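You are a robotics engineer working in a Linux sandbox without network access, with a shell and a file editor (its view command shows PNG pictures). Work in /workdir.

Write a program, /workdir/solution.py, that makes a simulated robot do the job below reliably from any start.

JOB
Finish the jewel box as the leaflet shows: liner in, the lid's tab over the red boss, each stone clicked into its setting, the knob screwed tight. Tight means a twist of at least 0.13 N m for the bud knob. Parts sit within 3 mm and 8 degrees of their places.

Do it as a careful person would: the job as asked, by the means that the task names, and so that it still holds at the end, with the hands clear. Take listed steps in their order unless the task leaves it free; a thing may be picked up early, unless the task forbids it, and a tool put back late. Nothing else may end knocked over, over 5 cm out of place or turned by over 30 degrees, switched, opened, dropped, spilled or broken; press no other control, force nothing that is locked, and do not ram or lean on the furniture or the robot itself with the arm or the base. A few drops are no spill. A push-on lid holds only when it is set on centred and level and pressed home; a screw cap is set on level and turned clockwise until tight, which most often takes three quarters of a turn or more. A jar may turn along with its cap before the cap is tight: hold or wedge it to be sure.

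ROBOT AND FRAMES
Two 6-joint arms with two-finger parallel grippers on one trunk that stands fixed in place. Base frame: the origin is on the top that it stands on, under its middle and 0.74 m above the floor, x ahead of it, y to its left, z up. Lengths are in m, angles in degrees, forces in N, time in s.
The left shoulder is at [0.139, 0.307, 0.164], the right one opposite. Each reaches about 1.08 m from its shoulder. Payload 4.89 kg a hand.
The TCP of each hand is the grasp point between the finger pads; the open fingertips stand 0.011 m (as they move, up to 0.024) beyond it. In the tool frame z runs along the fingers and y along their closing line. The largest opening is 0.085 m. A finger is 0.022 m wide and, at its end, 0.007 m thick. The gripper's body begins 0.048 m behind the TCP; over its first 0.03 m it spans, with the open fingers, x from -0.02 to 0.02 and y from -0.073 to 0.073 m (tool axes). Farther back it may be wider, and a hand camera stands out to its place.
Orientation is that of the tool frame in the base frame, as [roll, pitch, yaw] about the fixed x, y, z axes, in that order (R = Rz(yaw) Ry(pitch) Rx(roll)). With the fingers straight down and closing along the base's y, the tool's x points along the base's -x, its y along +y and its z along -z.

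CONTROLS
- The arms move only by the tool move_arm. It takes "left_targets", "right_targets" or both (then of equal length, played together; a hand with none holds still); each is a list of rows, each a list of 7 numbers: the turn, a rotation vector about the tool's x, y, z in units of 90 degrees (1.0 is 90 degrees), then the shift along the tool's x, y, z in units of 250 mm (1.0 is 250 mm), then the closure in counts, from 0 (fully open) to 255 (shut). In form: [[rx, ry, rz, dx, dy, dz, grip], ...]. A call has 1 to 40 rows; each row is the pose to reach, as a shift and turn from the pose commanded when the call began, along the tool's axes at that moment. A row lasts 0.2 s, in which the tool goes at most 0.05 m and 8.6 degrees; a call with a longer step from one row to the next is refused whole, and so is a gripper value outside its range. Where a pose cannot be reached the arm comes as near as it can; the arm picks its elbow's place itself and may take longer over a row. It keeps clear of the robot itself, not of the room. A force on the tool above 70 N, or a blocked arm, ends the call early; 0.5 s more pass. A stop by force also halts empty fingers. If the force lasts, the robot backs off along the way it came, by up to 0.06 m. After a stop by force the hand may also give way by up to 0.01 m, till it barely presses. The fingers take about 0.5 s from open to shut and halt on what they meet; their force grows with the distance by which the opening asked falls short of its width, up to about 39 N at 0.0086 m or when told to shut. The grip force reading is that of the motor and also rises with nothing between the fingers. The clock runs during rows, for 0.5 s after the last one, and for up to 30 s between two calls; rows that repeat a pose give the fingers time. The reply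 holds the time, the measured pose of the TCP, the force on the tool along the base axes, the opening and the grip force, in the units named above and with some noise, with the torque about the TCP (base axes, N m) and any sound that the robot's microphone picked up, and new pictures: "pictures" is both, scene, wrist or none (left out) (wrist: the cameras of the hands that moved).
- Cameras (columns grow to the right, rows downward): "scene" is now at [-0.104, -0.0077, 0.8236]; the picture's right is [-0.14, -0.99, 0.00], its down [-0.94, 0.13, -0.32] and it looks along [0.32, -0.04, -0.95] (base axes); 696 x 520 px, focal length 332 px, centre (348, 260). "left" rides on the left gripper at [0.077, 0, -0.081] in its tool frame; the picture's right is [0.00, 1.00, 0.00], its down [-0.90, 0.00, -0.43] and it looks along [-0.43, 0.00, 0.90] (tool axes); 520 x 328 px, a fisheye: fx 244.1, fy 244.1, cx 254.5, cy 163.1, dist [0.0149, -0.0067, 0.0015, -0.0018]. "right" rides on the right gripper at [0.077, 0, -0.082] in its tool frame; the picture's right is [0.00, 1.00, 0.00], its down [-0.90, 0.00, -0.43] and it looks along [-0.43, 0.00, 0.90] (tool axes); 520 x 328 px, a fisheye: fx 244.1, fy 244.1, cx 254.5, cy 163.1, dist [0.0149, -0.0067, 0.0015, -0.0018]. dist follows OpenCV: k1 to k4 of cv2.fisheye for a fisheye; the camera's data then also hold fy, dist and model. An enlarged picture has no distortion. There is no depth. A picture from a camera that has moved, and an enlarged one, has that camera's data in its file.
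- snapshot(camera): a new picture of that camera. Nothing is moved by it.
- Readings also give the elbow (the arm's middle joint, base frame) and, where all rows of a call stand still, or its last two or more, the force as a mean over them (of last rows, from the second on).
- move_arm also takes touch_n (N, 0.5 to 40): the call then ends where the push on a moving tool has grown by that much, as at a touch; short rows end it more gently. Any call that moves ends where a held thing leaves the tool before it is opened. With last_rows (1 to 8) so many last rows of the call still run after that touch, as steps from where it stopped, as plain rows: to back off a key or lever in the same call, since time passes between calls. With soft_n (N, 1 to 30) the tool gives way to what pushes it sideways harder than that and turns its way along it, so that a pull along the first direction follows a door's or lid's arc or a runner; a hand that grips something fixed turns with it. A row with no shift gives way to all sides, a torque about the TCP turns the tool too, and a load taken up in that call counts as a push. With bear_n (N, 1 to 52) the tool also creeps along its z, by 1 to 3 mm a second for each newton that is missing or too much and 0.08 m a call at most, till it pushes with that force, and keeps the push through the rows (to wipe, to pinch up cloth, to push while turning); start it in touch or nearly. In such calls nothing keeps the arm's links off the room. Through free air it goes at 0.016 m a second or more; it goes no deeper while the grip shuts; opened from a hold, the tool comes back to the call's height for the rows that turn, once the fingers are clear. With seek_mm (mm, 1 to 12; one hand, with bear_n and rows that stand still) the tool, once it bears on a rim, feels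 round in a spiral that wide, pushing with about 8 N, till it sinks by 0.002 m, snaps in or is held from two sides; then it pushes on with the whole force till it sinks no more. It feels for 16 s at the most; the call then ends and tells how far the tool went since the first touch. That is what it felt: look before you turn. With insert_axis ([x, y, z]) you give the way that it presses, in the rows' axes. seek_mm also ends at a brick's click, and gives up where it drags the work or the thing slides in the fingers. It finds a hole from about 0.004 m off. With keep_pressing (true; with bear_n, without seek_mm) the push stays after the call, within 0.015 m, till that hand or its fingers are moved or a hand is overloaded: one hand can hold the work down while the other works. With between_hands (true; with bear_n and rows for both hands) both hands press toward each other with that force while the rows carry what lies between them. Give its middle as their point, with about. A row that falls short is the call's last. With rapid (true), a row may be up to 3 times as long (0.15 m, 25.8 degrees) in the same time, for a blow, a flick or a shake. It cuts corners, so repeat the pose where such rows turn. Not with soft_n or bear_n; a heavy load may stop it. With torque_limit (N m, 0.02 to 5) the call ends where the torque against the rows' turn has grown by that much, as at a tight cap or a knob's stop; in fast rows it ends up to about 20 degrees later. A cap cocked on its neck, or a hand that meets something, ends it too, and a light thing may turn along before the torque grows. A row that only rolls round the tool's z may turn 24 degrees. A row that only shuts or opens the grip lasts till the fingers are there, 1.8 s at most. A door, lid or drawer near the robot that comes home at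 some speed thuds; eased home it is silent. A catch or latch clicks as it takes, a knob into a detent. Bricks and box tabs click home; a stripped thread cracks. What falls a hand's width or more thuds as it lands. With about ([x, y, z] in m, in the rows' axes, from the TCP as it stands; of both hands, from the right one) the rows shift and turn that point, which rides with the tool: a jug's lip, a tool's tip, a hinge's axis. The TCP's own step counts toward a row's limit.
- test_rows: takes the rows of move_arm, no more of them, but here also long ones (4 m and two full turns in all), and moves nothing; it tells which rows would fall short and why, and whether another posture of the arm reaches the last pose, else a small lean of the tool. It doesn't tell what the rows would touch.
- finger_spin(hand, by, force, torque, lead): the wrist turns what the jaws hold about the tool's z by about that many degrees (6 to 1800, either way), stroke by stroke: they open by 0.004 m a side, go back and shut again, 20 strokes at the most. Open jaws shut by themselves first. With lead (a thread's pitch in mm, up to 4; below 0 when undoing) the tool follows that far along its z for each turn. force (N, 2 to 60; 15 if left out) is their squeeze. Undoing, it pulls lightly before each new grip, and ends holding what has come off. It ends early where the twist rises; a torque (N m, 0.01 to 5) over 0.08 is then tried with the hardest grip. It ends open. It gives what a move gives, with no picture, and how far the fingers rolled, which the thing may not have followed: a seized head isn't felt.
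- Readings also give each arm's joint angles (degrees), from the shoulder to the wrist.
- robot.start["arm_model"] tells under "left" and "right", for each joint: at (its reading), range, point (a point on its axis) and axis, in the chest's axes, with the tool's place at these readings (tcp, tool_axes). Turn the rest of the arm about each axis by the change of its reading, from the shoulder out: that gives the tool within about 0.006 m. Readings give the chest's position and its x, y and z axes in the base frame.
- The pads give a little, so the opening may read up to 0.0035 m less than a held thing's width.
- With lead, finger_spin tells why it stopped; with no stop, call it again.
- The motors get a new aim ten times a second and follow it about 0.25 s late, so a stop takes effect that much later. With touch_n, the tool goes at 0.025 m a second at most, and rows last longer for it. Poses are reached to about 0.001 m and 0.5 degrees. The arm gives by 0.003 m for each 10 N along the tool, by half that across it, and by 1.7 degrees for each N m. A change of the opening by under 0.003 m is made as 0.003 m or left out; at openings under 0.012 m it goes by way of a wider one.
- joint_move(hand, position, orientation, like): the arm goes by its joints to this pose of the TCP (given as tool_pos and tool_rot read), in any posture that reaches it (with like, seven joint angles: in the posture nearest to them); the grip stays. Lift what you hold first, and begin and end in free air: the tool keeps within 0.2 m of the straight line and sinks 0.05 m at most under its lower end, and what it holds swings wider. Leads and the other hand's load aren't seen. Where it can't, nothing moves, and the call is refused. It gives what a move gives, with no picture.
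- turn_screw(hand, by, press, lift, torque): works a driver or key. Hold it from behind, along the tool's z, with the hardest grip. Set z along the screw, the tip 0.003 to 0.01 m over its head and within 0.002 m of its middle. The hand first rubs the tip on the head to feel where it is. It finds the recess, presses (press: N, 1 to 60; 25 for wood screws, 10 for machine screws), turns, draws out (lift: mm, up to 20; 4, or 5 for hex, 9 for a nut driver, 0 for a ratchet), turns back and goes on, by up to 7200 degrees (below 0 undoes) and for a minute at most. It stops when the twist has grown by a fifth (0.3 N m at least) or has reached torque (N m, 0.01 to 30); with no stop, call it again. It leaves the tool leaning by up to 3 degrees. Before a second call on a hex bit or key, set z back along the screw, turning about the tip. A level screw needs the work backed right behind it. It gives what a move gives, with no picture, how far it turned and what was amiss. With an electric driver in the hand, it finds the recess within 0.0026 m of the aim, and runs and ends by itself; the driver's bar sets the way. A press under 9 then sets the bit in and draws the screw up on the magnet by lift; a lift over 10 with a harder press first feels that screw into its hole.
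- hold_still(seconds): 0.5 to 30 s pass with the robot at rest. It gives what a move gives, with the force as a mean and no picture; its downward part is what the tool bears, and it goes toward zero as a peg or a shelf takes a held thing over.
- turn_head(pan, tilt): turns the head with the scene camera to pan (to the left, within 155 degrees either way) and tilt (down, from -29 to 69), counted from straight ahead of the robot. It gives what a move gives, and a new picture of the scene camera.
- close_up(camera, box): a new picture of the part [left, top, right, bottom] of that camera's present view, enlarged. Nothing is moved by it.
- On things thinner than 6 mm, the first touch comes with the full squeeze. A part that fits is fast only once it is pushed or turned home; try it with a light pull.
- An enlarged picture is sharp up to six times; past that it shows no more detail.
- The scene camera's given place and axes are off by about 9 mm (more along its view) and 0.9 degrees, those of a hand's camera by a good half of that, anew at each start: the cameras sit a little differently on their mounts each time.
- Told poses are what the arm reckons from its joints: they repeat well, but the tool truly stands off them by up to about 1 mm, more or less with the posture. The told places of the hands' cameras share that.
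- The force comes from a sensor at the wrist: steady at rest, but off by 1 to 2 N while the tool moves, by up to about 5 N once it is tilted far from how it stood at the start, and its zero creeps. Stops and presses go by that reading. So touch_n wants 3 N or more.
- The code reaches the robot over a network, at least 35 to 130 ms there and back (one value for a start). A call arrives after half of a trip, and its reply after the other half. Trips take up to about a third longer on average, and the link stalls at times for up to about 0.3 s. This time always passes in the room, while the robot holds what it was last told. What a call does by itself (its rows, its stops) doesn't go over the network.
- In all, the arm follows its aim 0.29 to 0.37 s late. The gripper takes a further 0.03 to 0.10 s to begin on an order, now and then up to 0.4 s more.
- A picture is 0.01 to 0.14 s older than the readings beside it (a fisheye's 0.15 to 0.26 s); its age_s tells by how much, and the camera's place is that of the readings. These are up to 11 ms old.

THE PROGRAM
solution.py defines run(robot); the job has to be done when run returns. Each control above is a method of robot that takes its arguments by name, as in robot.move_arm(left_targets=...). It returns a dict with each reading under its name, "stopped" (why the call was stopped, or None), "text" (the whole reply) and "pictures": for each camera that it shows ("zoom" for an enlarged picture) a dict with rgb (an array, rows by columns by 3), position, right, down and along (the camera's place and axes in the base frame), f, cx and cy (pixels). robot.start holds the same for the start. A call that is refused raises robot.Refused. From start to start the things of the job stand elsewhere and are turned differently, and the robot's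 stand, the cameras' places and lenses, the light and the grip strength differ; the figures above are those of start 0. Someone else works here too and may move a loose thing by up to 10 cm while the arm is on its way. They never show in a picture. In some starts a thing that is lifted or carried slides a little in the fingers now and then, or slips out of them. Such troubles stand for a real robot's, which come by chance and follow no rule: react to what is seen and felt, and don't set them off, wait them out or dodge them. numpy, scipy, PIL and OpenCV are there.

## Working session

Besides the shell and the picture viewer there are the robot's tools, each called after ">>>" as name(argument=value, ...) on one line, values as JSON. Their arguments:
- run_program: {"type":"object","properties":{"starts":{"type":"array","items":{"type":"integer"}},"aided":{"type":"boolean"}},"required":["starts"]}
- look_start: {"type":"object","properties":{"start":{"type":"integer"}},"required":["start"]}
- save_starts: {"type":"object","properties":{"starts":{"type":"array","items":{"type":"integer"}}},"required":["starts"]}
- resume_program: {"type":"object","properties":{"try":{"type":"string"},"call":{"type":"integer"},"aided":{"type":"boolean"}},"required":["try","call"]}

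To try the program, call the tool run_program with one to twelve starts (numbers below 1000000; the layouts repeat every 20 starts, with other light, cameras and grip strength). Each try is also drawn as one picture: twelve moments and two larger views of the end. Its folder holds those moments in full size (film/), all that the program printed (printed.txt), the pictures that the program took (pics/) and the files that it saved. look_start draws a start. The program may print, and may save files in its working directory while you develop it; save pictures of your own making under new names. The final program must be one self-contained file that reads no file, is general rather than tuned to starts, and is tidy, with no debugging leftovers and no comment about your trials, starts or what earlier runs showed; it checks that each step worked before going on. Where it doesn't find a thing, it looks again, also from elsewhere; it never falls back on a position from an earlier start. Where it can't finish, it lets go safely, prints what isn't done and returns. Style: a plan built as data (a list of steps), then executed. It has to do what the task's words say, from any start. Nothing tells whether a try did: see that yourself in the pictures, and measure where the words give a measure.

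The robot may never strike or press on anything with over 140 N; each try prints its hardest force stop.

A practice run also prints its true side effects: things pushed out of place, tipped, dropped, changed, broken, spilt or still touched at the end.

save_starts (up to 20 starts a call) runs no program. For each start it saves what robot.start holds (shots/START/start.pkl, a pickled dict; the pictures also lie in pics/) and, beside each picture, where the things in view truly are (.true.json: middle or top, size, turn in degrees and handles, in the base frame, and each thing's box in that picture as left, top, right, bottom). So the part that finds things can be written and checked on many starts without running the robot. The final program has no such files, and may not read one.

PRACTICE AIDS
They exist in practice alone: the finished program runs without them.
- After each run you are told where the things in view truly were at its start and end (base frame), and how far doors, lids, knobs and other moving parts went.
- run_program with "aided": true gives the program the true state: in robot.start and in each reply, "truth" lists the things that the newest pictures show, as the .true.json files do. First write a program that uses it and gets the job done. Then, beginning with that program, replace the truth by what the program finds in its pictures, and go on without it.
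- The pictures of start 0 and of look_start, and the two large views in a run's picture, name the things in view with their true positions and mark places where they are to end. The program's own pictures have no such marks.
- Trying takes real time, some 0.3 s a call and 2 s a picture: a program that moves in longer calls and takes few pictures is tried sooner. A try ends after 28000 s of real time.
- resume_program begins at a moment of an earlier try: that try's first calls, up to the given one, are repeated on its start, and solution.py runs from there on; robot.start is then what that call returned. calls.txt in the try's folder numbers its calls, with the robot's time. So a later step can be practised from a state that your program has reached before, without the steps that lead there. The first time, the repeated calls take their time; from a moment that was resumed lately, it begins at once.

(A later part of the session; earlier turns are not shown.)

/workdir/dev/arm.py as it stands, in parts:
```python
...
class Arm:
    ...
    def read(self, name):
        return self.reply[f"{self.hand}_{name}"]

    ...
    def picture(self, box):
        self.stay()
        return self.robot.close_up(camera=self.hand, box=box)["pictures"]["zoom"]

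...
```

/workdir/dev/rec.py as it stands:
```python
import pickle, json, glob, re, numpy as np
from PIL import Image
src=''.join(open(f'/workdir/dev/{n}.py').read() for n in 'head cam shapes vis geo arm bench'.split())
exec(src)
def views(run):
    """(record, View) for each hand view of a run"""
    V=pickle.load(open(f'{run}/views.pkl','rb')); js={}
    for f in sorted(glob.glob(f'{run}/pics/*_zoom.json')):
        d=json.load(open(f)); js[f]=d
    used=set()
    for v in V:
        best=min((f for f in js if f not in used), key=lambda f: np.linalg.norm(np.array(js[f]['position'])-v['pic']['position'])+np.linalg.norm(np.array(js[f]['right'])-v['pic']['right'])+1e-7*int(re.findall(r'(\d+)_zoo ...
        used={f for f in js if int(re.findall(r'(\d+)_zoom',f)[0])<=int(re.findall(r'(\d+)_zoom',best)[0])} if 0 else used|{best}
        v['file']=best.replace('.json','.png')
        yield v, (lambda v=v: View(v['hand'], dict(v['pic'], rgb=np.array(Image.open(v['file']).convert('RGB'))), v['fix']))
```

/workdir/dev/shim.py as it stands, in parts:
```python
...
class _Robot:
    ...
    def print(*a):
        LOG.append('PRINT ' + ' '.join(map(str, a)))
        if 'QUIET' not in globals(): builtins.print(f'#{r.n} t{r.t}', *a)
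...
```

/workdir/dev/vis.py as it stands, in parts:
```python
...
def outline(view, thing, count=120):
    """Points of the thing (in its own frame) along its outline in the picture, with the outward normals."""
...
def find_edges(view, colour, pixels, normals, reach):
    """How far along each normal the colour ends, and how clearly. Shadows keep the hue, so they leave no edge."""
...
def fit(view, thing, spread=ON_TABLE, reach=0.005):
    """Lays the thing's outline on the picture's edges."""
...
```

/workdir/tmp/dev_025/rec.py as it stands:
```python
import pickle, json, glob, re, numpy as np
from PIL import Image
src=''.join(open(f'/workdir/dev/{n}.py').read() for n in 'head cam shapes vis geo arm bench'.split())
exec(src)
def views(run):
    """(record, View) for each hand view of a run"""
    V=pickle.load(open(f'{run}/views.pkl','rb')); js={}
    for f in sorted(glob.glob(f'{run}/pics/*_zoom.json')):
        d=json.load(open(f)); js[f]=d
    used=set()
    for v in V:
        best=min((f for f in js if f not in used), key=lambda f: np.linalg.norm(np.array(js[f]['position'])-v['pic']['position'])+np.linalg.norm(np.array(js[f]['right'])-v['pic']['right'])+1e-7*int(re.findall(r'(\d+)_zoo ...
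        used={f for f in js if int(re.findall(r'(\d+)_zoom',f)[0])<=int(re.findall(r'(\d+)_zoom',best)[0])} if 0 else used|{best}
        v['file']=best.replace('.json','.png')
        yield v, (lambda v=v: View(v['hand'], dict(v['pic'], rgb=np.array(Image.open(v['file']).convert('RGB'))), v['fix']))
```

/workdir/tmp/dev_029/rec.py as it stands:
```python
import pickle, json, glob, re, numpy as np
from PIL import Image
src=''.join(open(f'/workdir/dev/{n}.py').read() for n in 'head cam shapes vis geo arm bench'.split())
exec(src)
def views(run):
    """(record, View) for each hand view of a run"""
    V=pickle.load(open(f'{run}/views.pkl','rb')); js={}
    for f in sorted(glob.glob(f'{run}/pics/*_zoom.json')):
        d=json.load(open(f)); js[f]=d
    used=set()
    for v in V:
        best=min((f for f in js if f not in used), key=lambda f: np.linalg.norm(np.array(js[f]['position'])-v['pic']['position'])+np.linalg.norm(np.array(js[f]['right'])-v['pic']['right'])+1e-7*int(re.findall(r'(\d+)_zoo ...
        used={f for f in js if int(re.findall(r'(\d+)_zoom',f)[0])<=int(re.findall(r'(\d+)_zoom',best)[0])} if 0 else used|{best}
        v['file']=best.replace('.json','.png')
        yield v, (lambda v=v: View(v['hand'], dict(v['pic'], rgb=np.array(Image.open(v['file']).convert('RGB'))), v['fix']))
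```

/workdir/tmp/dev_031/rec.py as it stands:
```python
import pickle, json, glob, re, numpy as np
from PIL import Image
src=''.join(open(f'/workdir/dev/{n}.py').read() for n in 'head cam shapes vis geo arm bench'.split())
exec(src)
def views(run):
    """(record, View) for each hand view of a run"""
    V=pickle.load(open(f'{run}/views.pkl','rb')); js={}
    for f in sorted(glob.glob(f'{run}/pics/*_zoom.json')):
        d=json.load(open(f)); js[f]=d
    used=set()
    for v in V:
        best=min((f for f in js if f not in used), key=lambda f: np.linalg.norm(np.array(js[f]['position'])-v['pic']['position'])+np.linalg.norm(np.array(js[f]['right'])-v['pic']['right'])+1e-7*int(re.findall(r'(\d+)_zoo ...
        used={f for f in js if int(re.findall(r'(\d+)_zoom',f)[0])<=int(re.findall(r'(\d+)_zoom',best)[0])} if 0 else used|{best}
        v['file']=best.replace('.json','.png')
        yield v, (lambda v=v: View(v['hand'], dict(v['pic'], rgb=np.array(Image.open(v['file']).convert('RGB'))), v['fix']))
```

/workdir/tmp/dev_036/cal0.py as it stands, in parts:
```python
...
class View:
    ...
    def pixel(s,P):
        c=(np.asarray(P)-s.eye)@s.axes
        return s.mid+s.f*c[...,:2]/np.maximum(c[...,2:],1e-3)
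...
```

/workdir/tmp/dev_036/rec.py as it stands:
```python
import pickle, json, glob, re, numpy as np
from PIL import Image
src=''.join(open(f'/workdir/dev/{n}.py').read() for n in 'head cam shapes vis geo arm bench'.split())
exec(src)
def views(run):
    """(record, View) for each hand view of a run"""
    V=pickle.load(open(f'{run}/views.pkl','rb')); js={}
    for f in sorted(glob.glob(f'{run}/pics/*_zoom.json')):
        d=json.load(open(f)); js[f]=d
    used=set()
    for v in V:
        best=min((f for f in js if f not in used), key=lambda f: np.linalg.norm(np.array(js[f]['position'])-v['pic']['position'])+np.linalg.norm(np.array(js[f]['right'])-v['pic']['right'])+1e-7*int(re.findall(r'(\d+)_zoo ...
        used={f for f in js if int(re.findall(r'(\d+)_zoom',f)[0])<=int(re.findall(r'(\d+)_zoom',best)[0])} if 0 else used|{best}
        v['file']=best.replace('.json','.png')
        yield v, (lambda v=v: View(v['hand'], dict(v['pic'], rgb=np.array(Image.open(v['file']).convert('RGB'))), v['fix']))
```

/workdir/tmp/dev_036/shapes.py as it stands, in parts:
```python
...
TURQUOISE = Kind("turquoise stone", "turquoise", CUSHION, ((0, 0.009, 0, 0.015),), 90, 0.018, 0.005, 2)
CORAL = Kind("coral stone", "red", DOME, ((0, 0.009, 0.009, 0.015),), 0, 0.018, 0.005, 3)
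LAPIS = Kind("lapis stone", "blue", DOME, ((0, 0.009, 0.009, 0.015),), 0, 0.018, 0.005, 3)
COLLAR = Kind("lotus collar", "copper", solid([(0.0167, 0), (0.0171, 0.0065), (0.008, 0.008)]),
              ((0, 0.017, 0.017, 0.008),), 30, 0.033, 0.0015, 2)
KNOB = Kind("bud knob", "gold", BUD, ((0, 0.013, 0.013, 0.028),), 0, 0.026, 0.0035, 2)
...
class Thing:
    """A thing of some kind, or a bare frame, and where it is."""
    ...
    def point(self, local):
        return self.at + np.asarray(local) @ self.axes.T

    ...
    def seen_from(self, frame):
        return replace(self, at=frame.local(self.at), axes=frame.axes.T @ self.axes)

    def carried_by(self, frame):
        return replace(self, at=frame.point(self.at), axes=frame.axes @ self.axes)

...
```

```bash
cd /workdir; sed -n 340,480p runs/040_start2/log.txt | cut -c1-190
```

```text
#227 move_ r t269.8 2  [0.1103, 0.2019, 0.0771] [-179.9, 14.1, -74.9] F[0.3, -0.9, 1.3] M-0.02 w0.0377   e[0.0, 0.0, -0.4]
#228 joint r t270.8 0  [0.1101, 0.2022, 0.077] [-179.9, 14.0, -74.9] F[0.1, -1.0, 1.3] M-0.03 w0.0377  
< set_down <coral [100.1, 239.6, -0.0] y86.1 c1.00> 
> pick <coral [100.1, 239.6, -0.0] y86.1 c1.00>
#230 move_ r t272.2 2  [0.1001, 0.2396, 0.0702] [180.0, 0.1, -75.0] F[-0.7, -0.4, 0.3] M-0.01 w0.0316   e[0.0, -0.0, 0.9]
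#231 move_ r t273.4 2  [0.1, 0.2394, 0.0699] [180.0, 0.2, -74.9] F[-1.0, -0.2, 0.3] M0.0 w0.0316   e[-0.1, -0.2, 0.6]
#232 picture
> measure_part <coral [100.1, 239.6, -0.0] y86.1 c1.00> 
< measure_part <coral [100.3, 239.5, -0.0] y86.1 c0.94> 
#234 move_ r t274.8 1  [0.1, 0.2394, 0.0699] [180.0, 0.2, -74.9] F[-1.1, -0.3, 0.3] M-0.01 w0.0316   e[-0.3, -0.1, 0.6]
#235 move_ r t277.2 8 {'touch_n': 4} [0.1002, 0.2395, 0.029] [180.0, 0.2, -74.9] F[-0.4, -0.6, 0.3] M0.0 w0.0316   e[-0.1, 0.0, -0.3]
#236 move_ r t278.5 2  [0.1002, 0.2395, 0.029] [180.0, 0.2, -74.9] F[-0.4, -0.6, 0.4] M0.0 w0.0177   e[-0.1, 0.0, -0.3]
#237 move_ r t279.7 2  [0.1002, 0.2395, 0.029] [180.0, 0.2, -74.9] F[-0.5, -0.8, 0.6] M0.01 w0.0177   e[-0.1, 0.0, -0.3]
#238 picture
   truth in hand [ 0.5  0.3 21. ] yaw 127.0 tilt 0
< pick True <coral [0.4, -0.6, 29.0] y-161.0 c0.59>
< fetch  
> put_in coral stone(0.045, 0, 0.01)
> measure_host 
#240 move_ r t283.0 11  [0.0982, 0.0011, 0.1244] [-179.9, 0.2, -0.3] F[-0.5, -0.1, 0.4] M0.01 w0.0177   e[-0.3, -0.4, -0.6]
#241 move_ r t284.2 2  [0.0982, 0.0015, 0.1244] [-179.9, 0.2, -0.4] F[-0.5, 0.2, 0.3] M0.0 w0.0177   e[-0.3, 0.0, -0.6]
#242 picture
   truth in hand [-0.1 -0.5 21.4] yaw -158.0 tilt 0
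< measure_host  <lid [131.4, 1.0, 34.0] y-0.2 c0.66>
> check_load 
! check_load: the coral stone slid in the fingers
! put_in: the coral stone slid in the fingers
PRINT To fit the coral stone: the coral stone slid in the fingers.
> free_hand 
> set_down 
#244 move_ r t286.7 6  [0.0994, 0.1591, 0.0561] [-179.9, 0.2, -0.4] F[-0.8, -0.5, 1.1] M0.03 w0.0177   e[-0.3, -0.3, -0.2]
#245 move_ r t289.0 9 {'touch_n': 4} [0.0997, 0.1596, 0.0289] [-179.9, 0.2, -0.4] F[-0.1, 0.5, 1.6] M0.01 w0.0177 the force on the tool changed by as much as was asked; the commanded p  e[-0
#246 move_ r t290.4 2  [0.0997, 0.1596, 0.0289] [-179.9, 0.2, -0.4] F[-0.3, 0.8, 1.5] M0.01 w0.0377   e[0.0, 0.0, 0.0]
#247 move_ r t291.5 2  [0.0995, 0.1593, 0.0791] [-179.8, 0.2, -0.4] F[0.1, 0.0, -0.1] M0.0 w0.0377   e[-0.2, -0.3, 0.2]
#248 joint r t292.5 0  [0.0995, 0.1593, 0.079] [-179.9, 0.2, -0.4] F[0.1, -0.1, 0.2] M0.01 w0.0377  
< set_down <coral [100.0, 160.3, -0.0] y160.6 c1.00> 
< free_hand <coral [100.0, 160.3, -0.0] y160.6 c1.00> 
> find_host 
> measure_host 
#250 move_ r t294.4 5  [0.0984, 0.0007, 0.1246] [-179.7, 0.2, -0.4] F[-0.3, -0.2, 0.2] M0.02 w0.0843   e[0.0, -0.4, -0.4]
#251 move_ r t295.6 2  [0.0984, 0.001, 0.1246] [-179.9, 0.2, -0.4] F[-0.4, -0.2, 0.0] M0.01 w0.0843   e[0.0, -0.1, -0.4]
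#252 picture
< measure_host  <lid [131.3, 0.9, 34.0] y-0.2 c0.71>
< find_host  <lid [131.3, 0.9, 34.0] y-0.2 c0.71>
> fetch <coral [100.0, 160.3, -0.0] y160.6 c1.00>
> pick <coral [100.0, 160.3, -0.0] y160.6 c1.00>
> inspect <coral [100.0, 160.3, -0.0] y160.6 c1.00>
#254 move_ r t297.8 5  [0.0949, 0.1599, 0.0693] [-180.0, 0.1, 0.1] F[-0.7, -0.1, 0.7] M0.02 w0.0605   e[-0.1, -0.4, 0.0]
#255 move_ r t299.0 2  [0.0949, 0.1599, 0.0693] [-179.9, 0.1, 0.1] F[-0.7, -0.1, 0.7] M0.0 w0.0605   e[-0.1, -0.4, 0.0]
#256 picture
> measure_part <coral [100.0, 160.3, -0.0] y160.6 c1.00> 
< measure_part <coral [99.9, 159.6, -0.0] y89.6 c1.00> 
#258 move_ r t301.8 8  [0.0973, 0.1638, 0.0693] [179.9, 0.0, -60.0] F[-0.8, -0.6, 0.3] M0.01 w0.0605   e[-0.1, -0.1, 0.0]
#259 move_ r t303.0 2  [0.0973, 0.1638, 0.0692] [179.9, 0.0, -59.9] F[-0.8, -0.3, 0.4] M0.0 w0.0605   e[-0.1, -0.1, -0.1]
#260 picture
#262 move_ r t305.8 8  [0.1027, 0.1636, 0.0692] [179.7, 0.1, -120.2] F[-1.2, 0.0, 0.2] M0.01 w0.0605   e[0.3, -0.3, -0.1]
#263 move_ r t307.0 2  [0.1025, 0.1636, 0.0692] [179.7, 0.1, -120.1] F[-1.1, -0.1, 0.1] M0.01 w0.0605   e[0.1, -0.3, -0.1]
#264 picture
< inspect <coral [99.9, 159.8, -0.0] y89.6 c0.98> 
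TRUTH 0/0
#266 move_ r t309.4 1  [0.1001, 0.1598, 0.0693] [179.7, 0.1, -120.1] F[-0.3, -0.1, -0.2] M0.0 w0.0313   e[0.2, 0.0, 0.0]
#267 move_ r t310.6 2  [0.1001, 0.1598, 0.0692] [179.7, 0.1, -120.1] F[-0.6, -0.2, -0.1] M0.01 w0.0313   e[0.2, 0.0, -0.1]
#268 picture
> measure_part <coral [99.9, 159.8, -0.0] y89.6 c0.98> 
< measure_part <coral [99.8, 159.9, -0.0] y59.2 c0.84> 
#270 move_ r t312.0 1  [0.1001, 0.1598, 0.0692] [179.7, 0.1, -120.1] F[-0.6, -0.1, -0.2] M0.01 w0.0313   e[0.3, -0.1, -0.1]
#271 move_ r t314.4 8 {'touch_n': 4} [0.1001, 0.1597, 0.0296] [179.7, 0.1, -120.1] F[0.1, 0.3, 0.0] M0.01 w0.0313   e[0.3, -0.2, 0.3]
#272 move_ r t315.8 2  [0.1, 0.1596, 0.0296] [179.7, 0.1, -120.1] F[0.4, 0.2, 0.0] M0.01 w0.0177   e[0.2, -0.3, 0.3]
#273 move_ r t316.9 2  [0.1, 0.1596, 0.0296] [179.7, 0.1, -120.1] F[0.1, 0.2, 0.0] M0.01 w0.0177   e[0.2, -0.3, 0.3]
#274 picture
   truth in hand [ 0.2  1.  21.6] yaw -159.0 tilt 0
< pick True <coral [0.3, -0.8, 29.6] y-179.3 c0.55>
< fetch  
> put_in coral stone(0.045, 0, 0.01)
> measure_host 
#276 move_ r t321.4 17  [0.0979, 0.001, 0.1252] [179.7, 0.1, -0.3] F[0.0, 0.4, 0.7] M-0.01 w0.0177   e[-0.4, -0.1, 0.2]
#277 move_ r t322.6 2  [0.0978, 0.0006, 0.125] [179.9, 0.1, -0.3] F[-0.7, 0.7, 0.5] M-0.02 w0.0177   e[-0.5, -0.5, 0.0]
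#278 picture
   truth in hand [ 0.2 -0.4 22. ] yaw -39.0 tilt 0
< measure_host  <lid [131.2, 1.1, 34.0] y-0.2 c0.62>
> check_load 
! check_load: the coral stone slid in the fingers
! put_in: the coral stone slid in the fingers
PRINT To fit the coral stone: the coral stone slid in the fingers.
> free_hand 
> set_down 
#280 move_ r t325.1 6  [0.0992, 0.1593, 0.057] [179.9, 0.1, -0.3] F[-1.0, -1.0, 0.4] M0.03 w0.0177   e[-0.6, -0.1, 0.1]
#281 move_ r t327.4 9 {'touch_n': 4} [0.0996, 0.1598, 0.0292] [179.9, 0.1, -0.3] F[-0.8, -0.4, 1.7] M0.01 w0.0177 the force on the tool changed by as much as was asked; the commanded p  e[-0
#282 move_ r t328.8 2  [0.0996, 0.1598, 0.0292] [179.9, 0.1, -0.3] F[-0.9, -0.3, 1.0] M0.01 w0.0377   e[0.0, 0.0, 0.0]
#283 move_ r t329.9 2  [0.0995, 0.1593, 0.0792] [179.9, 0.1, -0.3] F[-0.1, -0.3, 0.1] M-0.01 w0.0377   e[-0.1, -0.5, 0.0]
#284 joint r t330.9 0  [0.0995, 0.1594, 0.0791] [179.9, 0.1, -0.3] F[-0.3, -0.1, 0.1] M-0.01 w0.0377  
< set_down <coral [99.8, 160.5, -0.0] y179.0 c1.00> 
< free_hand <coral [99.8, 160.5, -0.0] y179.0 c1.00> 
> find_host 
> measure_host 
#286 move_ r t332.8 5  [0.0981, 0.0009, 0.1246] [-179.9, 0.1, -0.4] F[-0.7, 0.0, 0.5] M0.0 w0.0843   e[-0.1, -0.3, -0.4]
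#287 move_ r t334.0 2  [0.0981, 0.0012, 0.1247] [179.9, 0.1, -0.3] F[-0.8, 0.3, 0.4] M0.01 w0.0843   e[-0.1, -0.0, -0.3]
#288 picture
< measure_host  <lid [131.3, 1.3, 34.0] y-0.2 c0.74>
< find_host  <lid [131.3, 1.3, 34.0] y-0.2 c0.74>
> fetch <coral [99.8, 160.5, -0.0] y179.0 c1.00>
> pick <coral [99.8, 160.5, -0.0] y179.0 c1.00>
> inspect <coral [99.8, 160.5, -0.0] y179.0 c1.00>
#290 move_ r t336.2 5  [0.0951, 0.1604, 0.0695] [179.7, -0.1, 0.2] F[0.4, -0.4, -0.6] M0.0 w0.0605   e[0.3, -0.1, 0.2]
#291 move_ r t337.4 2  [0.0951, 0.1602, 0.0696] [179.9, 0.0, 0.2] F[0.5, -0.2, -0.4] M0.0 w0.0605   e[0.3, -0.3, 0.3]
#292 picture
> measure_part <coral [99.8, 160.5, -0.0] y179.0 c1.00> 
< measure_part <coral [100.4, 159.5, -0.0] y179.0 c1.00> 
#294 move_ r t340.2 8  [0.0982, 0.1638, 0.0692] [179.8, 0.1, -60.0] F[-0.6, -0.4, 0.1] M0.0 w0.0605   e[0.3, -0.1, -0.1]
#295 move_ r t341.4 2  [0.0982, 0.1638, 0.0692] [179.8, 0.1, -59.9] F[-0.4, -0.2, 0.0] M-0.01 w0.0605   e[0.3, -0.1, -0.1]
#296 picture
#298 move_ r t344.2 8  [0.1025, 0.1637, 0.0696] [179.7, 0.1, -120.2] F[-0.6, -0.2, 0.8] M-0.01 w0.0605   e[-0.4, -0.2, 0.3]
#299 move_ r t345.3 2  [0.1024, 0.1637, 0.0695] [179.7, 0.1, -120.1] F[-0.5, -0.2, 1.0] M-0.01 w0.0605   e[-0.5, -0.2, 0.2]
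#300 picture
< inspect <coral [100.2, 159.6, -0.0] y179.0 c0.99> 
TRUTH 0/0
#302 move_ r t347.8 1  [0.1, 0.1596, 0.0694] [179.7, 0.1, -120.1] F[-0.4, -0.3, 0.1] M0.0 w0.0313   e[-0.2, -0.0, 0.1]
#303 move_ r t348.9 2  [0.1, 0.1596, 0.0694] [179.7, 0.1, -120.1] F[-0.4, -0.1, -0.1] M0.01 w0.0313   e[-0.2, -0.0, 0.1]
#304 picture
> measure_part <coral [100.2, 159.6, -0.0] y179.0 c0.99> 
< measure_part <coral [100.0, 159.3, -0.0] y179.0 c0.86> 
#306 move_ r t350.3 1  [0.1, 0.1596, 0.0694] [179.7, 0.1, -120.1] F[-0.5, -0.2, 0.2] M0.01 w0.0313   e[-0.0, 0.3, 0.1]
#307 move_ r t352.9 9 {'touch_n': 4} [0.1, 0.1594, 0.0297] [179.7, 0.1, -120.1] F[-0.1, -0.3, 0.1] M0.0 w0.0313   e[-0.0, 0.1, 0.4]
#308 move_ r t354.3 2  [0.1, 0.1594, 0.0296] [179.7, 0.1, -120.1] F[-0.2, -0.3, 0.0] M0.01 w0.0   e[-0.0, 0.1, 0.3]
! pick: the fingers did not get the coral stone
! fetch: the fingers did not get the coral stone
PRINT To fit the coral stone: the fingers did not get the coral stone.
> free_hand 
#309 move_ r t355.9 2  [0.1, 0.1594, 0.0296] [179.7, 0.1, -120.1] F[-0.1, 0.2, 0.1] M0.01 w0.0279   e[-0.0, 0.1, 0.3]
< free_hand  
> recover coral stone(0.045, 0, 0.01) 3
> survey 
#310 move_ r t357.4 4  [0.0999, 0.1594, 0.1605] [179.7, 0.2, -120.1] F[-0.5, -0.1, -0.1] M-0.02 w0.0279   e[-0.1, 0.1, 0.5]
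#311 joint r t359.6 0  [0.3765, -0.228, 0.498] [179.8, 0.0, -170.0] F[-0.3, -0.3, 0.5] M-0.01 w0.0279  
#312 joint r t362.2 0  [0.304, -0.6984, 0.4983] [179.9, -0.2, 110.1] F[-0.2, -0.6, 0.4] M0.0 w0.0279  
#313 joint r t364.7 0  [-0.172, -0.7082, 0.4979] [179.7, 0.0, 29.9] F[0.2, 0.1, 0.2] M-0.02 w0.0279  
#314 picture
#315 picture
< survey  <lid [131.3, 1.3, 34.0] y-0.2 c0.74> <turquoise [176.4, 46.1, 44.0] y-0.2 c0.00> <turquoise [176.1, -43.9, 44.0] y-0.2 c0.00> <turquoise [86.4, 46.4, 44.0] y-0.2 c0.00> <turquoise 
< recover  
> find_host 
```

```bash
cd /workdir; sed -n 735,830p runs/040_start6/log.txt | cut -c1-200; cat tmp/show.py
```

```text
#468 move_ r t513.7 2  [0.0944, 0.1, 0.0673] [180.0, 0.1, -0.1] F[-0.1, -0.1, 0.8] M0.0 w0.06   e[0.0, -0.2, 0.0]
#469 picture
> measure_part <bud [99.4, 100.2, -0.0] y-162.0 c1.00> 
< measure_part <bud [99.8, 100.1, -0.0] y-162.0 c0.97> 
#471 move_ r t516.3 8  [0.0976, 0.1048, 0.0668] [180.0, 0.0, -60.0] F[0.0, -0.8, 0.4] M0.01 w0.06   e[0.3, 0.4, -0.4]
#472 move_ r t517.4 2  [0.0975, 0.1047, 0.0668] [180.0, 0.0, -59.9] F[0.0, -0.6, 0.1] M0.01 w0.06   e[0.2, 0.3, -0.4]
#473 picture
#475 move_ r t520.0 8  [0.1021, 0.1047, 0.0674] [-179.9, -0.1, -120.1] F[-0.4, -0.9, 0.0] M-0.02 w0.06   e[-0.2, 0.3, 0.2]
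#476 move_ r t521.1 2  [0.1021, 0.1047, 0.0675] [180.0, -0.1, -120.0] F[-0.3, -0.7, 0.1] M-0.02 w0.06   e[-0.2, 0.3, 0.3]
#477 picture
< inspect <bud [100.5, 101.0, -0.0] y-162.0 c0.87> 
TRUTH 0/0
#479 move_ r t523.2 1  [0.1009, 0.1016, 0.0673] [180.0, -0.1, -120.0] F[0.1, -0.2, 0.0] M-0.01 w0.04   e[0.4, 0.6, 0.1]
#480 move_ r t524.3 2  [0.1009, 0.1016, 0.0673] [180.0, -0.1, -120.0] F[0.2, -0.4, 0.0] M-0.01 w0.04   e[0.4, 0.6, 0.1]
#481 picture
> measure_part <bud [100.5, 101.0, -0.0] y-162.0 c0.87> 
< measure_part <bud [100.4, 101.2, -0.0] y58.3 c0.83> 
#483 move_ r t525.6 1  [0.1009, 0.1016, 0.0673] [180.0, -0.1, -120.0] F[0.2, -0.4, 0.0] M-0.01 w0.04   e[0.5, 0.4, 0.1]
#484 move_ r t527.9 8 {'touch_n': 4} [0.1001, 0.1008, 0.0274] [-179.9, -0.1, -120.0] F[0.2, -0.8, 0.5] M0.0 w0.04   e[-0.3, -0.4, 0.2]
#485 move_ r t529.2 2  [0.1, 0.1008, 0.0275] [180.0, -0.1, -120.0] F[0.0, -0.5, 0.7] M0.0 w0.0256   e[-0.4, -0.4, 0.3]
#486 move_ r t530.3 2  [0.1, 0.1008, 0.0275] [180.0, -0.1, -120.0] F[-0.2, -1.0, 0.9] M0.0 w0.0256   e[-0.4, -0.4, 0.3]
#487 picture
   truth in hand [-0.2  0.1 13.5] yaw -158.0 tilt 0
< pick True <bud [-0.3, 0.1, 27.5] y-178.3 c0.58>
< fetch  
> put_in bud knob(0, 0, 0.0366)
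> measure_host 
#489 move_ r t534.6 17  [0.099, -0.0486, 0.1244] [-179.9, 0.2, -0.4] F[-0.1, -0.4, -0.4] M-0.01 w0.0256   e[0.4, 0.1, -0.6]
#490 move_ r t535.7 2  [0.0988, -0.0487, 0.1248] [-179.9, 0.2, -0.5] F[0.1, -0.4, -0.6] M-0.01 w0.0256   e[0.2, 0.0, -0.2]
#491 picture
   truth in hand [ 0.2 -0.7 12.8] yaw -39.0 tilt 0
< measure_host  <lid [131.5, -48.8, 34.0] y-0.2 c0.76>
> check_load 
< check_load  <bud [0.1, 0.3, 27.5] y-178.3 c0.50>
#493 move_ r t536.9 1  [0.1317, -0.0489, 0.1247] [-179.9, -0.3, 0.0] F[-0.5, -0.2, -0.4] M0.0 w0.0256   e[0.3, -0.4, -0.1]
#494 move_ r t538.9 6 {'touch_n': 3} [0.1316, -0.0486, 0.0982] [-179.9, -0.3, 0.0] F[0.1, -0.5, 1.3] M0.01 w0.0256 the force on the tool changed by as much as was asked; the commanded p  e[0.2, -0.1, 
> press_home bud knob(0, 0, 0.0366) 0.09810103511967272
#495 move_ r t540.6 5 {'bear_n': 4} [0.1316, -0.0486, 0.0982] [-179.9, -0.3, 0.0] F[-0.5, -1.4, 3.6] M0.01 w0.0256   e[0.0, 0.0, 0.0]
#496 move_ r t541.5 1  [0.1316, -0.0486, 0.0982] [-179.9, -0.3, 0.0] F[0.0, -0.6, 0.9] M0.01 w0.0256   e[0.0, 0.0, 0.0]
< press_home  
> screw_down 0.09250103511967273
#497 finge r t611.1 0 {'by': 1800, 'force': 20, 'torque': 0.06, 'lead': np.float64(1.0)} [0.1312, -0.0488, 0.0945] [-180.0, 0.1, 89.8] F[0.0, -0.1, 0.4] M0.01 w0.0388  {'fingers rolled': 1170.0, 'stro
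#498 finge r t675.1 0 {'by': 1800, 'force': 20, 'torque': 0.06, 'lead': np.float64(1.0)} [0.1306, -0.049, 0.0914] [-179.6, 0.7, 89.7] F[-0.1, 0.0, 0.5] M0.0 w0.0384  {'fingers rolled': 900.0, 'strokes
#499 finge r t697.6 0 {'by': 1800, 'force': 20, 'torque': 0.06, 'lead': np.float64(1.0)} [0.1309, -0.0485, 0.0908] [-179.4, -0.1, 172.9] F[-0.5, 0.0, 0.1] M0.0 w0.0388 the twist at the wrist rose to t
< screw_down  
< put_in  
#500 move_ r t698.7 2  [0.1309, -0.0481, 0.1413] [-179.5, -0.1, 172.9] F[-0.2, -0.2, 0.1] M0.0 w0.0388   e[0.0, 0.4, 0.5]
#501 joint r t699.6 0  [0.1308, -0.0487, 0.1411] [-179.9, -0.2, 172.9] F[-0.8, 0.2, -0.6] M0.0 w0.0388  
> measure_host 
#503 move_ r t704.4 20  [0.104, -0.0484, 0.1272] [-179.9, -0.2, -31.2] F[-0.3, 0.0, 0.0] M0.01 w0.0848   e[0.1, 0.3, -0.4]
#504 move_ r t705.9 4  [0.0988, -0.0483, 0.1248] [-179.9, -0.2, -0.3] F[0.4, -0.1, 0.2] M0.01 w0.0848   e[0.3, 0.4, -0.2]
#505 move_ r t707.0 2  [0.099, -0.0483, 0.1249] [-179.9, -0.2, -0.4] F[0.4, 0.0, 0.4] M0.01 w0.0848   e[0.5, 0.4, -0.1]
#506 picture
< measure_host  <lid [130.6, -48.7, 34.0] y-0.4 c0.74>
> shift_host 0.0
< shift_host  
< do  
> do bud knob(0, 0, 0.031)
> free_hand 
< free_hand  
> tighten bud knob(0, 0, 0.031)
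> reach_around_middle 
#508 move_ r t709.5 8  [0.1304, -0.0487, 0.1406] [180.0, 0.1, 45.2] F[0.0, -0.1, 0.7] M0.01 w0.0396   e[-0.2, 0.0, 0.7]
#509 move_ r t712.0 9 {'touch_n': 4} [0.131, -0.0484, 0.0998] [180.0, 0.1, 45.1] F[-0.1, 0.4, 0.0] M0.01 w0.0396   e[0.4, 0.3, -0.1]
< reach_around_middle  
#510 move_ r t713.3 3  [0.1309, -0.0485, 0.1] [180.0, 0.1, 45.1] F[-0.3, 0.3, -0.2] M0.01 w0.0396   e[0.3, 0.2, 0.1]
#511 move_ r t714.6 3  [0.1309, -0.0485, 0.1] [180.0, 0.1, 45.1] F[-0.2, 0.1, 0.1] M0.01 w0.0396   e[0.3, 0.2, 0.1]
#512 move_ r t715.9 3  [0.1309, -0.0485, 0.1] [180.0, 0.1, 45.1] F[-0.1, 0.3, 0.2] M0.01 w0.0396   e[0.3, 0.2, 0.1]
#513 move_ r t717.2 2  [0.1308, -0.0485, 0.1019] [180.0, 0.0, 45.2] F[-0.7, -0.4, 5.9] M-0.01 w0.022   e[0.2, 0.2, 2.0]
#514 move_ r t718.5 3 {'bear_n': 5} [0.131, -0.0485, 0.103] [-180.0, 0.1, 41.8] F[-0.9, -0.6, 5.1] M0.01 w0.0212   e[0.4, 0.2, 3.1]
#515 move_ r t719.8 3 {'bear_n': 5} [0.131, -0.0486, 0.1034] [180.0, 0.0, 39.2] F[-0.7, -1.4, 6.4] M0.09 w0.0208   e[0.4, 0.1, 3.5]
#516 move_ r t721.1 3 {'bear_n': 5} [0.131, -0.048, 0.1047] [-180.0, 0.0, 36.1] F[-0.5, -0.7, 4.9] M0.04 w0.0196   e[0.4, 0.7, 4.8]
#517 move_ r t722.3 3 {'bear_n': 5} [0.1311, -0.0484, 0.1054] [-179.9, -0.1, 33.3] F[-0.8, -1.3, 5.3] M0.11 w0.0192   e[0.5, 0.3, 5.5]
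#518 move_ r t723.6 3 {'bear_n': 5} [0.1312, -0.0482, 0.1061] [-179.9, -0.1, 30.1] F[-0.6, -1.9, 6.1] M0.15 w0.0188   e[0.1, 0.2, 0.7]
#519 move_ r t724.9 3 {'bear_n': 5} [0.1318, -0.048, 0.1123] [-179.8, -0.3, 27.0] F[1.8, 0.0, 13.0] M0.04 w0.0052   e[0.7, 0.4, 6.9]
#520 move_ r t726.2 3 {'bear_n': 5} [0.1319, -0.048, 0.1125] [-180.0, 0.1, 23.8] F[2.9, 2.5, 4.8] M0.01 w0.0052   e[0.1, 0.0, 0.2]
#521 move_ r t727.5 3 {'bear_n': 5} [0.1318, -0.0481, 0.1126] [179.9, 0.2, 20.6] F[2.7, 2.5, 4.7] M0.0 w0.0052   e[0.0, -0.1, 0.3]
#522 move_ r t728.8 3 {'bear_n': 5} [0.1317, -0.0483, 0.1127] [-179.9, -0.1, 17.9] F[2.4, 2.9, 4.7] M0.0 w0.0052   e[-0.1, -0.3, 0.4]
#523 move_ r t730.1 3 {'bear_n': 5} [0.1317, -0.0484, 0.1128] [-179.9, 0.0, 14.7] F[1.8, 2.3, 4.7] M0.0 w0.0048   e[-0.1, -0.4, 0.5]
#524 move_ r t731.4 3 {'bear_n': 5} [0.1316, -0.0484, 0.1128] [179.9, 0.1, 11.7] F[2.4, 2.2, 4.7] M-0.01 w0.0048   e[-0.2, -0.4, 0.5]
#525 move_ r t732.6 3 {'bear_n': 5} [0.1315, -0.0484, 0.1129] [179.9, 0.0, 8.9] F[2.2, -0.9, 5.9] M0.01 w0.0048   e[-0.3, -0.4, 0.6]
#526 move_ r t734.0 3 {'bear_n': 5} [0.1315, -0.0485, 0.113] [179.9, 0.3, 5.8] F[2.8, -1.0, 5.7] M0.02 w0.0048   e[-0.3, -0.5, 0.7]
#527 move_ r t735.3 3 {'bear_n': 5} [0.1315, -0.0486, 0.1131] [179.9, 0.4, 2.9] F[2.7, -1.1, 5.1] M0.0 w0.0048   e[-0.3, -0.6, 0.8]
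#528 move_ r t736.6 3 {'bear_n': 5} [0.1313, -0.0486, 0.1131] [179.9, 0.1, -0.2] F[3.1, -0.3, 2.8] M0.04 w0.0048   e[-0.5, -0.6, 0.8]
#529 move_ r t737.9 3 {'bear_n': 5} [0.1313, -0.0487, 0.1132] [179.9, 0.3, -3.2] F[2.9, -0.1, 2.5] M0.03 w0.0048   e[-0.5, -0.7, 0.9]
#530 move_ r t739.2 3 {'bear_n': 5} [0.1311, -0.0487, 0.1133] [179.9, 0.0, -5.9] F[2.3, -1.1, 5.2] M0.02 w0.0048   e[-0.7, -0.7, 1.0]
#531 move_ r t740.5 3 {'bear_n': 5} [0.1313, -0.0488, 0.1133] [179.9, 0.1, -9.1] F[2.5, -1.2, 5.8] M0.01 w0.0048   e[-0.5, -0.8, 1.0]
#532 move_ r t741.8 3 {'bear_n': 5} [0.1312, -0.0489, 0.1134] [179.9, 0.2, -12.3] F[-0.4, -0.3, 2.7] M-0.01 w0.0048   e[-0.6, -0.9, 1.1]
#533 move_ r t743.0 3 {'bear_n': 5} [0.1312, -0.0489, 0.1135] [179.9, 0.2, -15.1] F[-0.5, -1.1, 6.2] M0.01 w0.0044   e[-0.6, -0.9, 1.2]
#534 move_ r t744.4 3 {'bear_n': 5} [0.1312, -0.0489, 0.1136] [179.9, 0.2, -18.1] F[0.1, -0.2, 3.2] M0.0 w0.0044   e[-0.6, -0.9, 1.3]
#535 move_ r t745.6 3 {'bear_n': 5} [0.1311, -0.049, 0.1137] [179.9, 0.2, -21.3] F[-0.2, -0.5, 2.8] M0.01 w0.0044   e[-0.7, -1.0, 1.4]
#536 move_ r t746.9 3 {'bear_n': 5} [0.1311, -0.049, 0.1138] [-180.0, 0.2, -24.2] F[0.0, -0.7, 2.9] M0.02 w0.0044   e[-0.7, -1.0, 1.5]
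#537 move_ r t748.2 3 {'bear_n': 5} [0.1311, -0.0491, 0.1138] [180.0, 0.2, -27.2] F[-0.4, -0.5, 3.3] M0.01 w0.0044   e[-0.7, -1.1, 1.5]
#538 move_ r t749.6 3 {'bear_n': 5} [0.1311, -0.0491, 0.1141] [180.0, 0.2, -30.4] F[-0.3, -0.3, 3.0] M0.03 w0.0044   e[-0.7, -1.1, 1.8]
#539 move_ r t751.0 3 {'bear_n': 5} [0.1311, -0.0491, 0.1142] [179.9, 0.1, -33.0] F[-1.1, -1.0, 6.5] M0.02 w0.0044   e[-0.7, -1.1, 1.9]
#540 move_ r t752.3 3 {'bear_n': 5} [0.1311, -0.0492, 0.1143] [179.9, 0.1, -36.3] F[-0.5, -0.4, 3.1] M0.01 w0.0044   e[-0.7, -1.2, 2.0]
import sys; sys.path.insert(0,'/workdir/dev')
from rec import *
from mont import mont
# show.py cols scale run:n,n run:n,n
fs=[]
for a in sys.argv[3:]:
    run,ns=a.split(':'); ns=[int(x) for x in ns.split(',')]
    vs=[v for v,g in views('/workdir/runs/'+run)]
    for n in ns:
        v=max((v for v in vs if v['n']<=n),key=lambda v:v['n']); fs.append(v['file']); print(run,v['n'],v['file'].split('/')[-1])
mont(fs,'/workdir/tmp/m.png',int(sys.argv[1]),float(sys.argv[2]))
```

```bash
cd /workdir; cat dev/rec.py; python3 tmp/show.py 3 0.6 040_start2:232,238,242,268,274,278
```

```text
import pickle, json, glob, re, numpy as np
from PIL import Image
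src=''.join(open(f'/workdir/dev/{n}.py').read() for n in 'head cam shapes vis geo arm bench'.split())
exec(src)
def views(run):
    """(record, View) for each hand view of a run"""
    V=pickle.load(open(f'{run}/views.pkl','rb')); js={}
    for f in sorted(glob.glob(f'{run}/pics/*_zoom.json')):
        d=json.load(open(f)); js[f]=d
    used=set()
    for v in V:
        best=min((f for f in js if f not in used), key=lambda f: np.linalg.norm(np.array(js[f]['position'])-v['pic']['position'])+np.linalg.norm(np.array(js[f]['right'])-v['pic']['right'])+1e-7*int(re.findall(r'(\d+)_zoom',f)[0]))
        used={f for f in js if int(re.findall(r'(\d+)_zoom',f)[0])<=int(re.findall(r'(\d+)_zoom',best)[0])} if 0 else used|{best}
        v['file']=best.replace('.json','.png')
        yield v, (lambda v=v: View(v['hand'], dict(v['pic'], rgb=np.array(Image.open(v['file']).convert('RGB'))), v['fix']))
040_start2 232 266_zoom.png
040_start2 238 272_zoom.png
040_start2 242 277_zoom.png
040_start2 268 304_zoom.png
040_start2 274 311_zoom.png
040_start2 278 315_zoom.png
```

View /workdir/tmp/m.png

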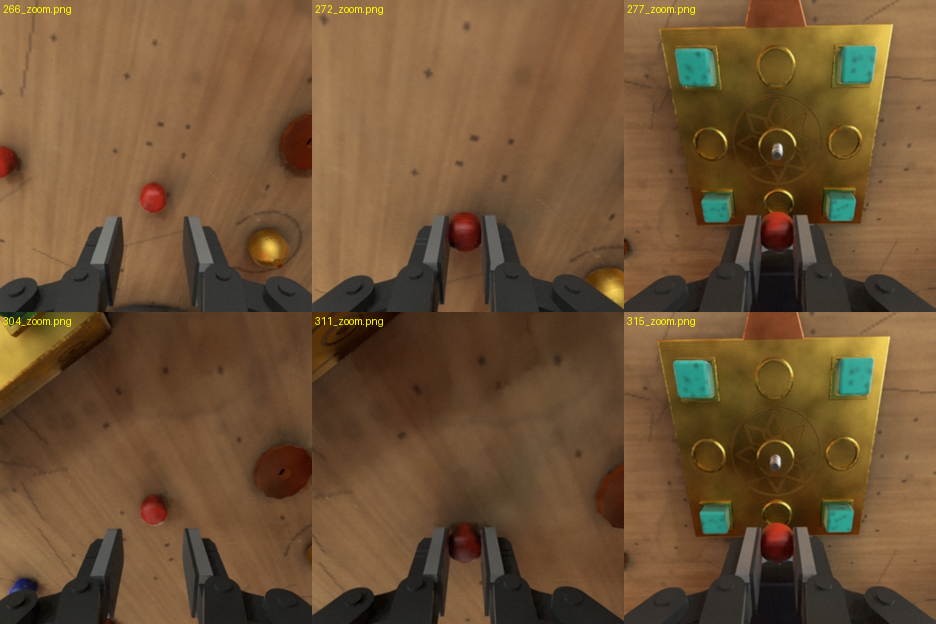

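```bash
cd /workdir; cat > tmp/t_load.py <<'E'
import sys; sys.path.insert(0,'/workdir/dev')
from rec import *
K={k.name:k for k in (TURQUOISE,CORAL,LAPIS,COLLAR,KNOB)}
out=[]
for v,g in views('/workdir/runs/040_start2'):
    if v['n'] in (238,242,274,278) :
        view=g(); tool=Thing(None,*v['tool']); name,at,axes=v['load']
        held=Thing(K[name],at,axes).carried_by(tool)
        s=fit(view,held); print(v['n'],(at*1e3).round(1),(s.seen_from(tool).at*1e3).round(1),s.clarity)
        im=cv2.resize(view.picture['rgb'],None,fx=4,fy=4,interpolation=cv2.INTER_CUBIC); im=np.clip(im*1.8,0,255).astype(np.uint8)
        for t,c in ((held,(0,255,0)),(s,(0,255,255))):
            p,n=outline(view,t); px=view.pixel(t.point(p))
            for q in px: cv2.circle(im,tuple(((q+.5)*4).astype(int)),1,c,-1)
        off,st=find_edges(view,'red',px,n,5)
        for q,s_ in zip(px+n*off[:,None],st): cv2.circle(im,tuple(((q+.5)*4).astype(int)),2,(255,255,255) if s_>0.05 else (0,0,0),-1)
        c=((px.mean(0))*4).astype(int); out.append(im[c[1]-190:c[1]+190,c[0]-150:c[0]+150])
Image.fromarray(np.hstack(out)).save('tmp/m.png')
E
python3 tmp/t_load.py
```

```text
238 [ 0.1 -0.  29. ] [ 0.4 -0.6 29. ] 0.5916666666666667
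242 [ 0.4 -0.6 29. ] [ 0.6  0.7 29. ] 0.65
274 [-0.1  0.2 29.6] [ 0.3 -0.8 29.6] 0.55
278 [ 0.3 -0.8 29.6] [ 0.7  0.5 29.6] 0.5916666666666667
```

View /workdir/tmp/m.png

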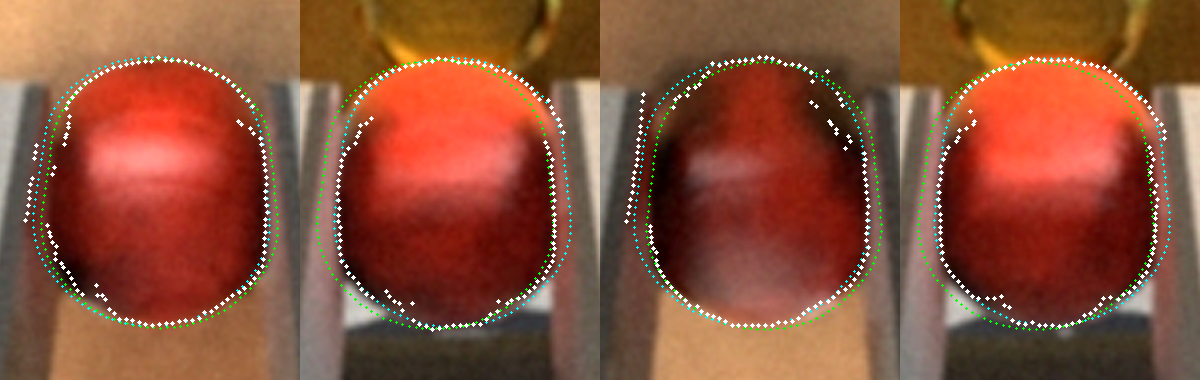

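```bash
cd /workdir; cat > tmp/t_load2.py <<'E'
import sys,glob,re,numpy as np,collections
D=collections.defaultdict(list)
for d in sorted(glob.glob('runs/03[1-9]_*')+glob.glob('runs/040_*')):
    try: L=open(d+'/log.txt').read().split('\n')
    except: continue
    last=None; per=collections.defaultdict(list)
    for l in L:
        m=re.match(r'< (pick True|check_load) +<(\w+) \[(.*?)\] y(\S+) c(\S+)>',l)
        if m:
            p=np.array(eval('['+m[3]+']'))
            if m[1]=='pick True': last=p,float(m[5])
            elif last is not None: D[m[2]].append([*last[0],*p,last[1],float(m[5])]); per[m[2]].append(p[1])
    if '036' in d: print(d,{k:np.round(v,1).tolist() for k,v in per.items()})
for k,v in D.items():
    v=np.array(v); print(k,len(v),'y pick mean/sd/max',v[:,1].mean().round(2),v[:,1].std().round(2),abs(v[:,1]).max(),'y check',v[:,4].mean().round(2),v[:,4].std().round(2),abs(v[:,4]).max(),'dx',(v[:,3]-v[:,0]).mean().round(2),(v[:,3]-v[:,0]).std().round(2),abs(v[:,3]-v[:,0]).max().round(1),'dy',(v[:,4]-v[:,1]).std().round(2),abs(v[:,4]-v[:,1]).max().round(1),'clar ratio min',(v[:,7]/v[:,6]).min().round(2), 'clar min',v[:,6].min(),v[:,7].min())
E
python3 tmp/t_load2.py | cut -c1-330
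```

```text
runs/036_start32 {'liner': [0.4], 'lid': [-0.1], 'turquoise': [0.5, 0.3, 0.3, 0.3], 'coral': [0.2, 0.2], 'lapis': [0.3, 0.1], 'lotus': [0.1], 'bud': [-0.2]}
runs/036_start33 {'liner': [0.1], 'lid': [-0.2], 'turquoise': [0.3, 0.1, 0.3, 0.1], 'coral': [-0.1, -0.2], 'lapis': [0.2, -0.1], 'lotus': [0.2], 'bud': [0.0]}
runs/036_start34 {'liner': [0.2], 'lid': [0.2], 'turquoise': [0.2, 0.1, 0.1, 0.2], 'coral': [0.3, 0.2], 'lapis': [0.5, 0.3], 'lotus': [-0.2], 'bud': [0.3]}
runs/036_start35 {'liner': [0.3], 'lid': [0.4], 'turquoise': [0.0, 0.1, 0.0, 0.1], 'coral': [0.2, 0.2], 'lapis': [0.1, 0.0], 'lotus': [0.1], 'bud': [0.1]}
runs/036_start36 {'liner': [-0.0], 'lid': [-0.4], 'turquoise': [0.1, 0.3, 0.1, 0.2], 'coral': [-0.1, -0.1], 'lapis': [0.1, 0.1], 'lotus': [-0.2], 'bud': [0.1]}
runs/036_start37 {'liner': [0.3], 'lid': [0.3], 'turquoise': [0.1, 0.1, 0.2, 0.2], 'coral': [0.3, -0.3]}
runs/036_start38 {'liner': [0.0], 'lid': [-0.4], 'turquoise': [0.3, 0.4, 0.4, 0.4], 'coral': [0.1, 0.1], 'lapis': [0.1, 0.3], 'lotus': [0.1], 'bud': [0.4]}
runs/036_start39 {'liner': [-0.5], 'lid': [-0.2], 'turquoise': [0.0, 0.3, 0.4, 0.3], 'coral': [0.3, 0.3], 'lapis': [0.2, 0.2], 'lotus': [0.1], 'bud': [-0.1]}
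runs/036_start40 {'liner': [0.1], 'lid': [0.6], 'turquoise': [0.0, 0.3, 0.1, 0.2], 'coral': [-0.0, 0.1], 'lapis': [0.0, -0.0], 'lotus': [-0.1], 'bud': [-0.2]}
runs/036_start41 {'liner': [-0.2], 'lid': [-0.2], 'turquoise': [0.5, 0.4, 0.4, 0.6], 'coral': [0.1, 0.3], 'lapis': [0.2, 0.3], 'lotus': [-0.1], 'bud': [-0.1]}
runs/036_start42 {'liner': [0.2], 'lid': [0.4], 'turquoise': [0.5, 0.4, 0.4, 0.4], 'coral': [0.3, 0.2], 'lapis': [0.1, 0.3], 'lotus': [0.3], 'bud': [0.3]}
runs/036_start43 {'liner': [0.4], 'lid': [0.4], 'turquoise': [-0.0, -0.2, -0.1, -0.0], 'coral': [0.1, 0.3], 'lapis': [0.0, 0.1], 'lotus': [0.2], 'bud': [-0.0]}
liner 42 y pick mean/sd/max 0.0 0.24 0.7 y check 0.13 0.3 0.7 dx 0.06 0.09 0.3 dy 0.24 0.8 clar ratio min 0.77 clar min 0.52 0.5
lid 41 y pick mean/sd/max -0.06 0.32 1.0 y check -0.03 0.38 1.3 dx 0.01 0.11 0.2 dy 0.23 0.5 clar ratio min 0.67 clar min 0.3 0.3
turquoise 172 y pick mean/sd/max 0.03 0.29 0.7 y check 0.19 0.22 0.6 dx 0.13 0.21 1.1 dy 0.28 1.0 clar ratio min 0.79 clar min 0.59 0.67
coral 89 y pick mean/sd/max 0.02 0.3 1.0 y check 0.1 0.21 0.6 dx 0.11 0.19 0.5 dy 0.34 1.2 clar ratio min 0.68 clar min 0.33 0.44
lapis 77 y pick mean/sd/max 0.11 0.21 0.8 y check 0.18 0.22 0.8 dx 0.17 0.18 0.7 dy 0.24 1.0 clar ratio min 0.61 clar min 0.52 0.46
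lotus 37 y pick mean/sd/max 0.01 0.18 0.5 y check 0.02 0.18 0.5 dx 0.0 0.25 0.7 dy 0.19 0.6 clar ratio min 0.66 clar min 0.5 0.45
bud 29 y pick mean/sd/max 0.06 0.31 0.8 y check 0.08 0.29 1.0 dx 0.36 0.38 1.1 dy 0.44 1.2 clar ratio min 0.53 clar min 0.38 0.31
```

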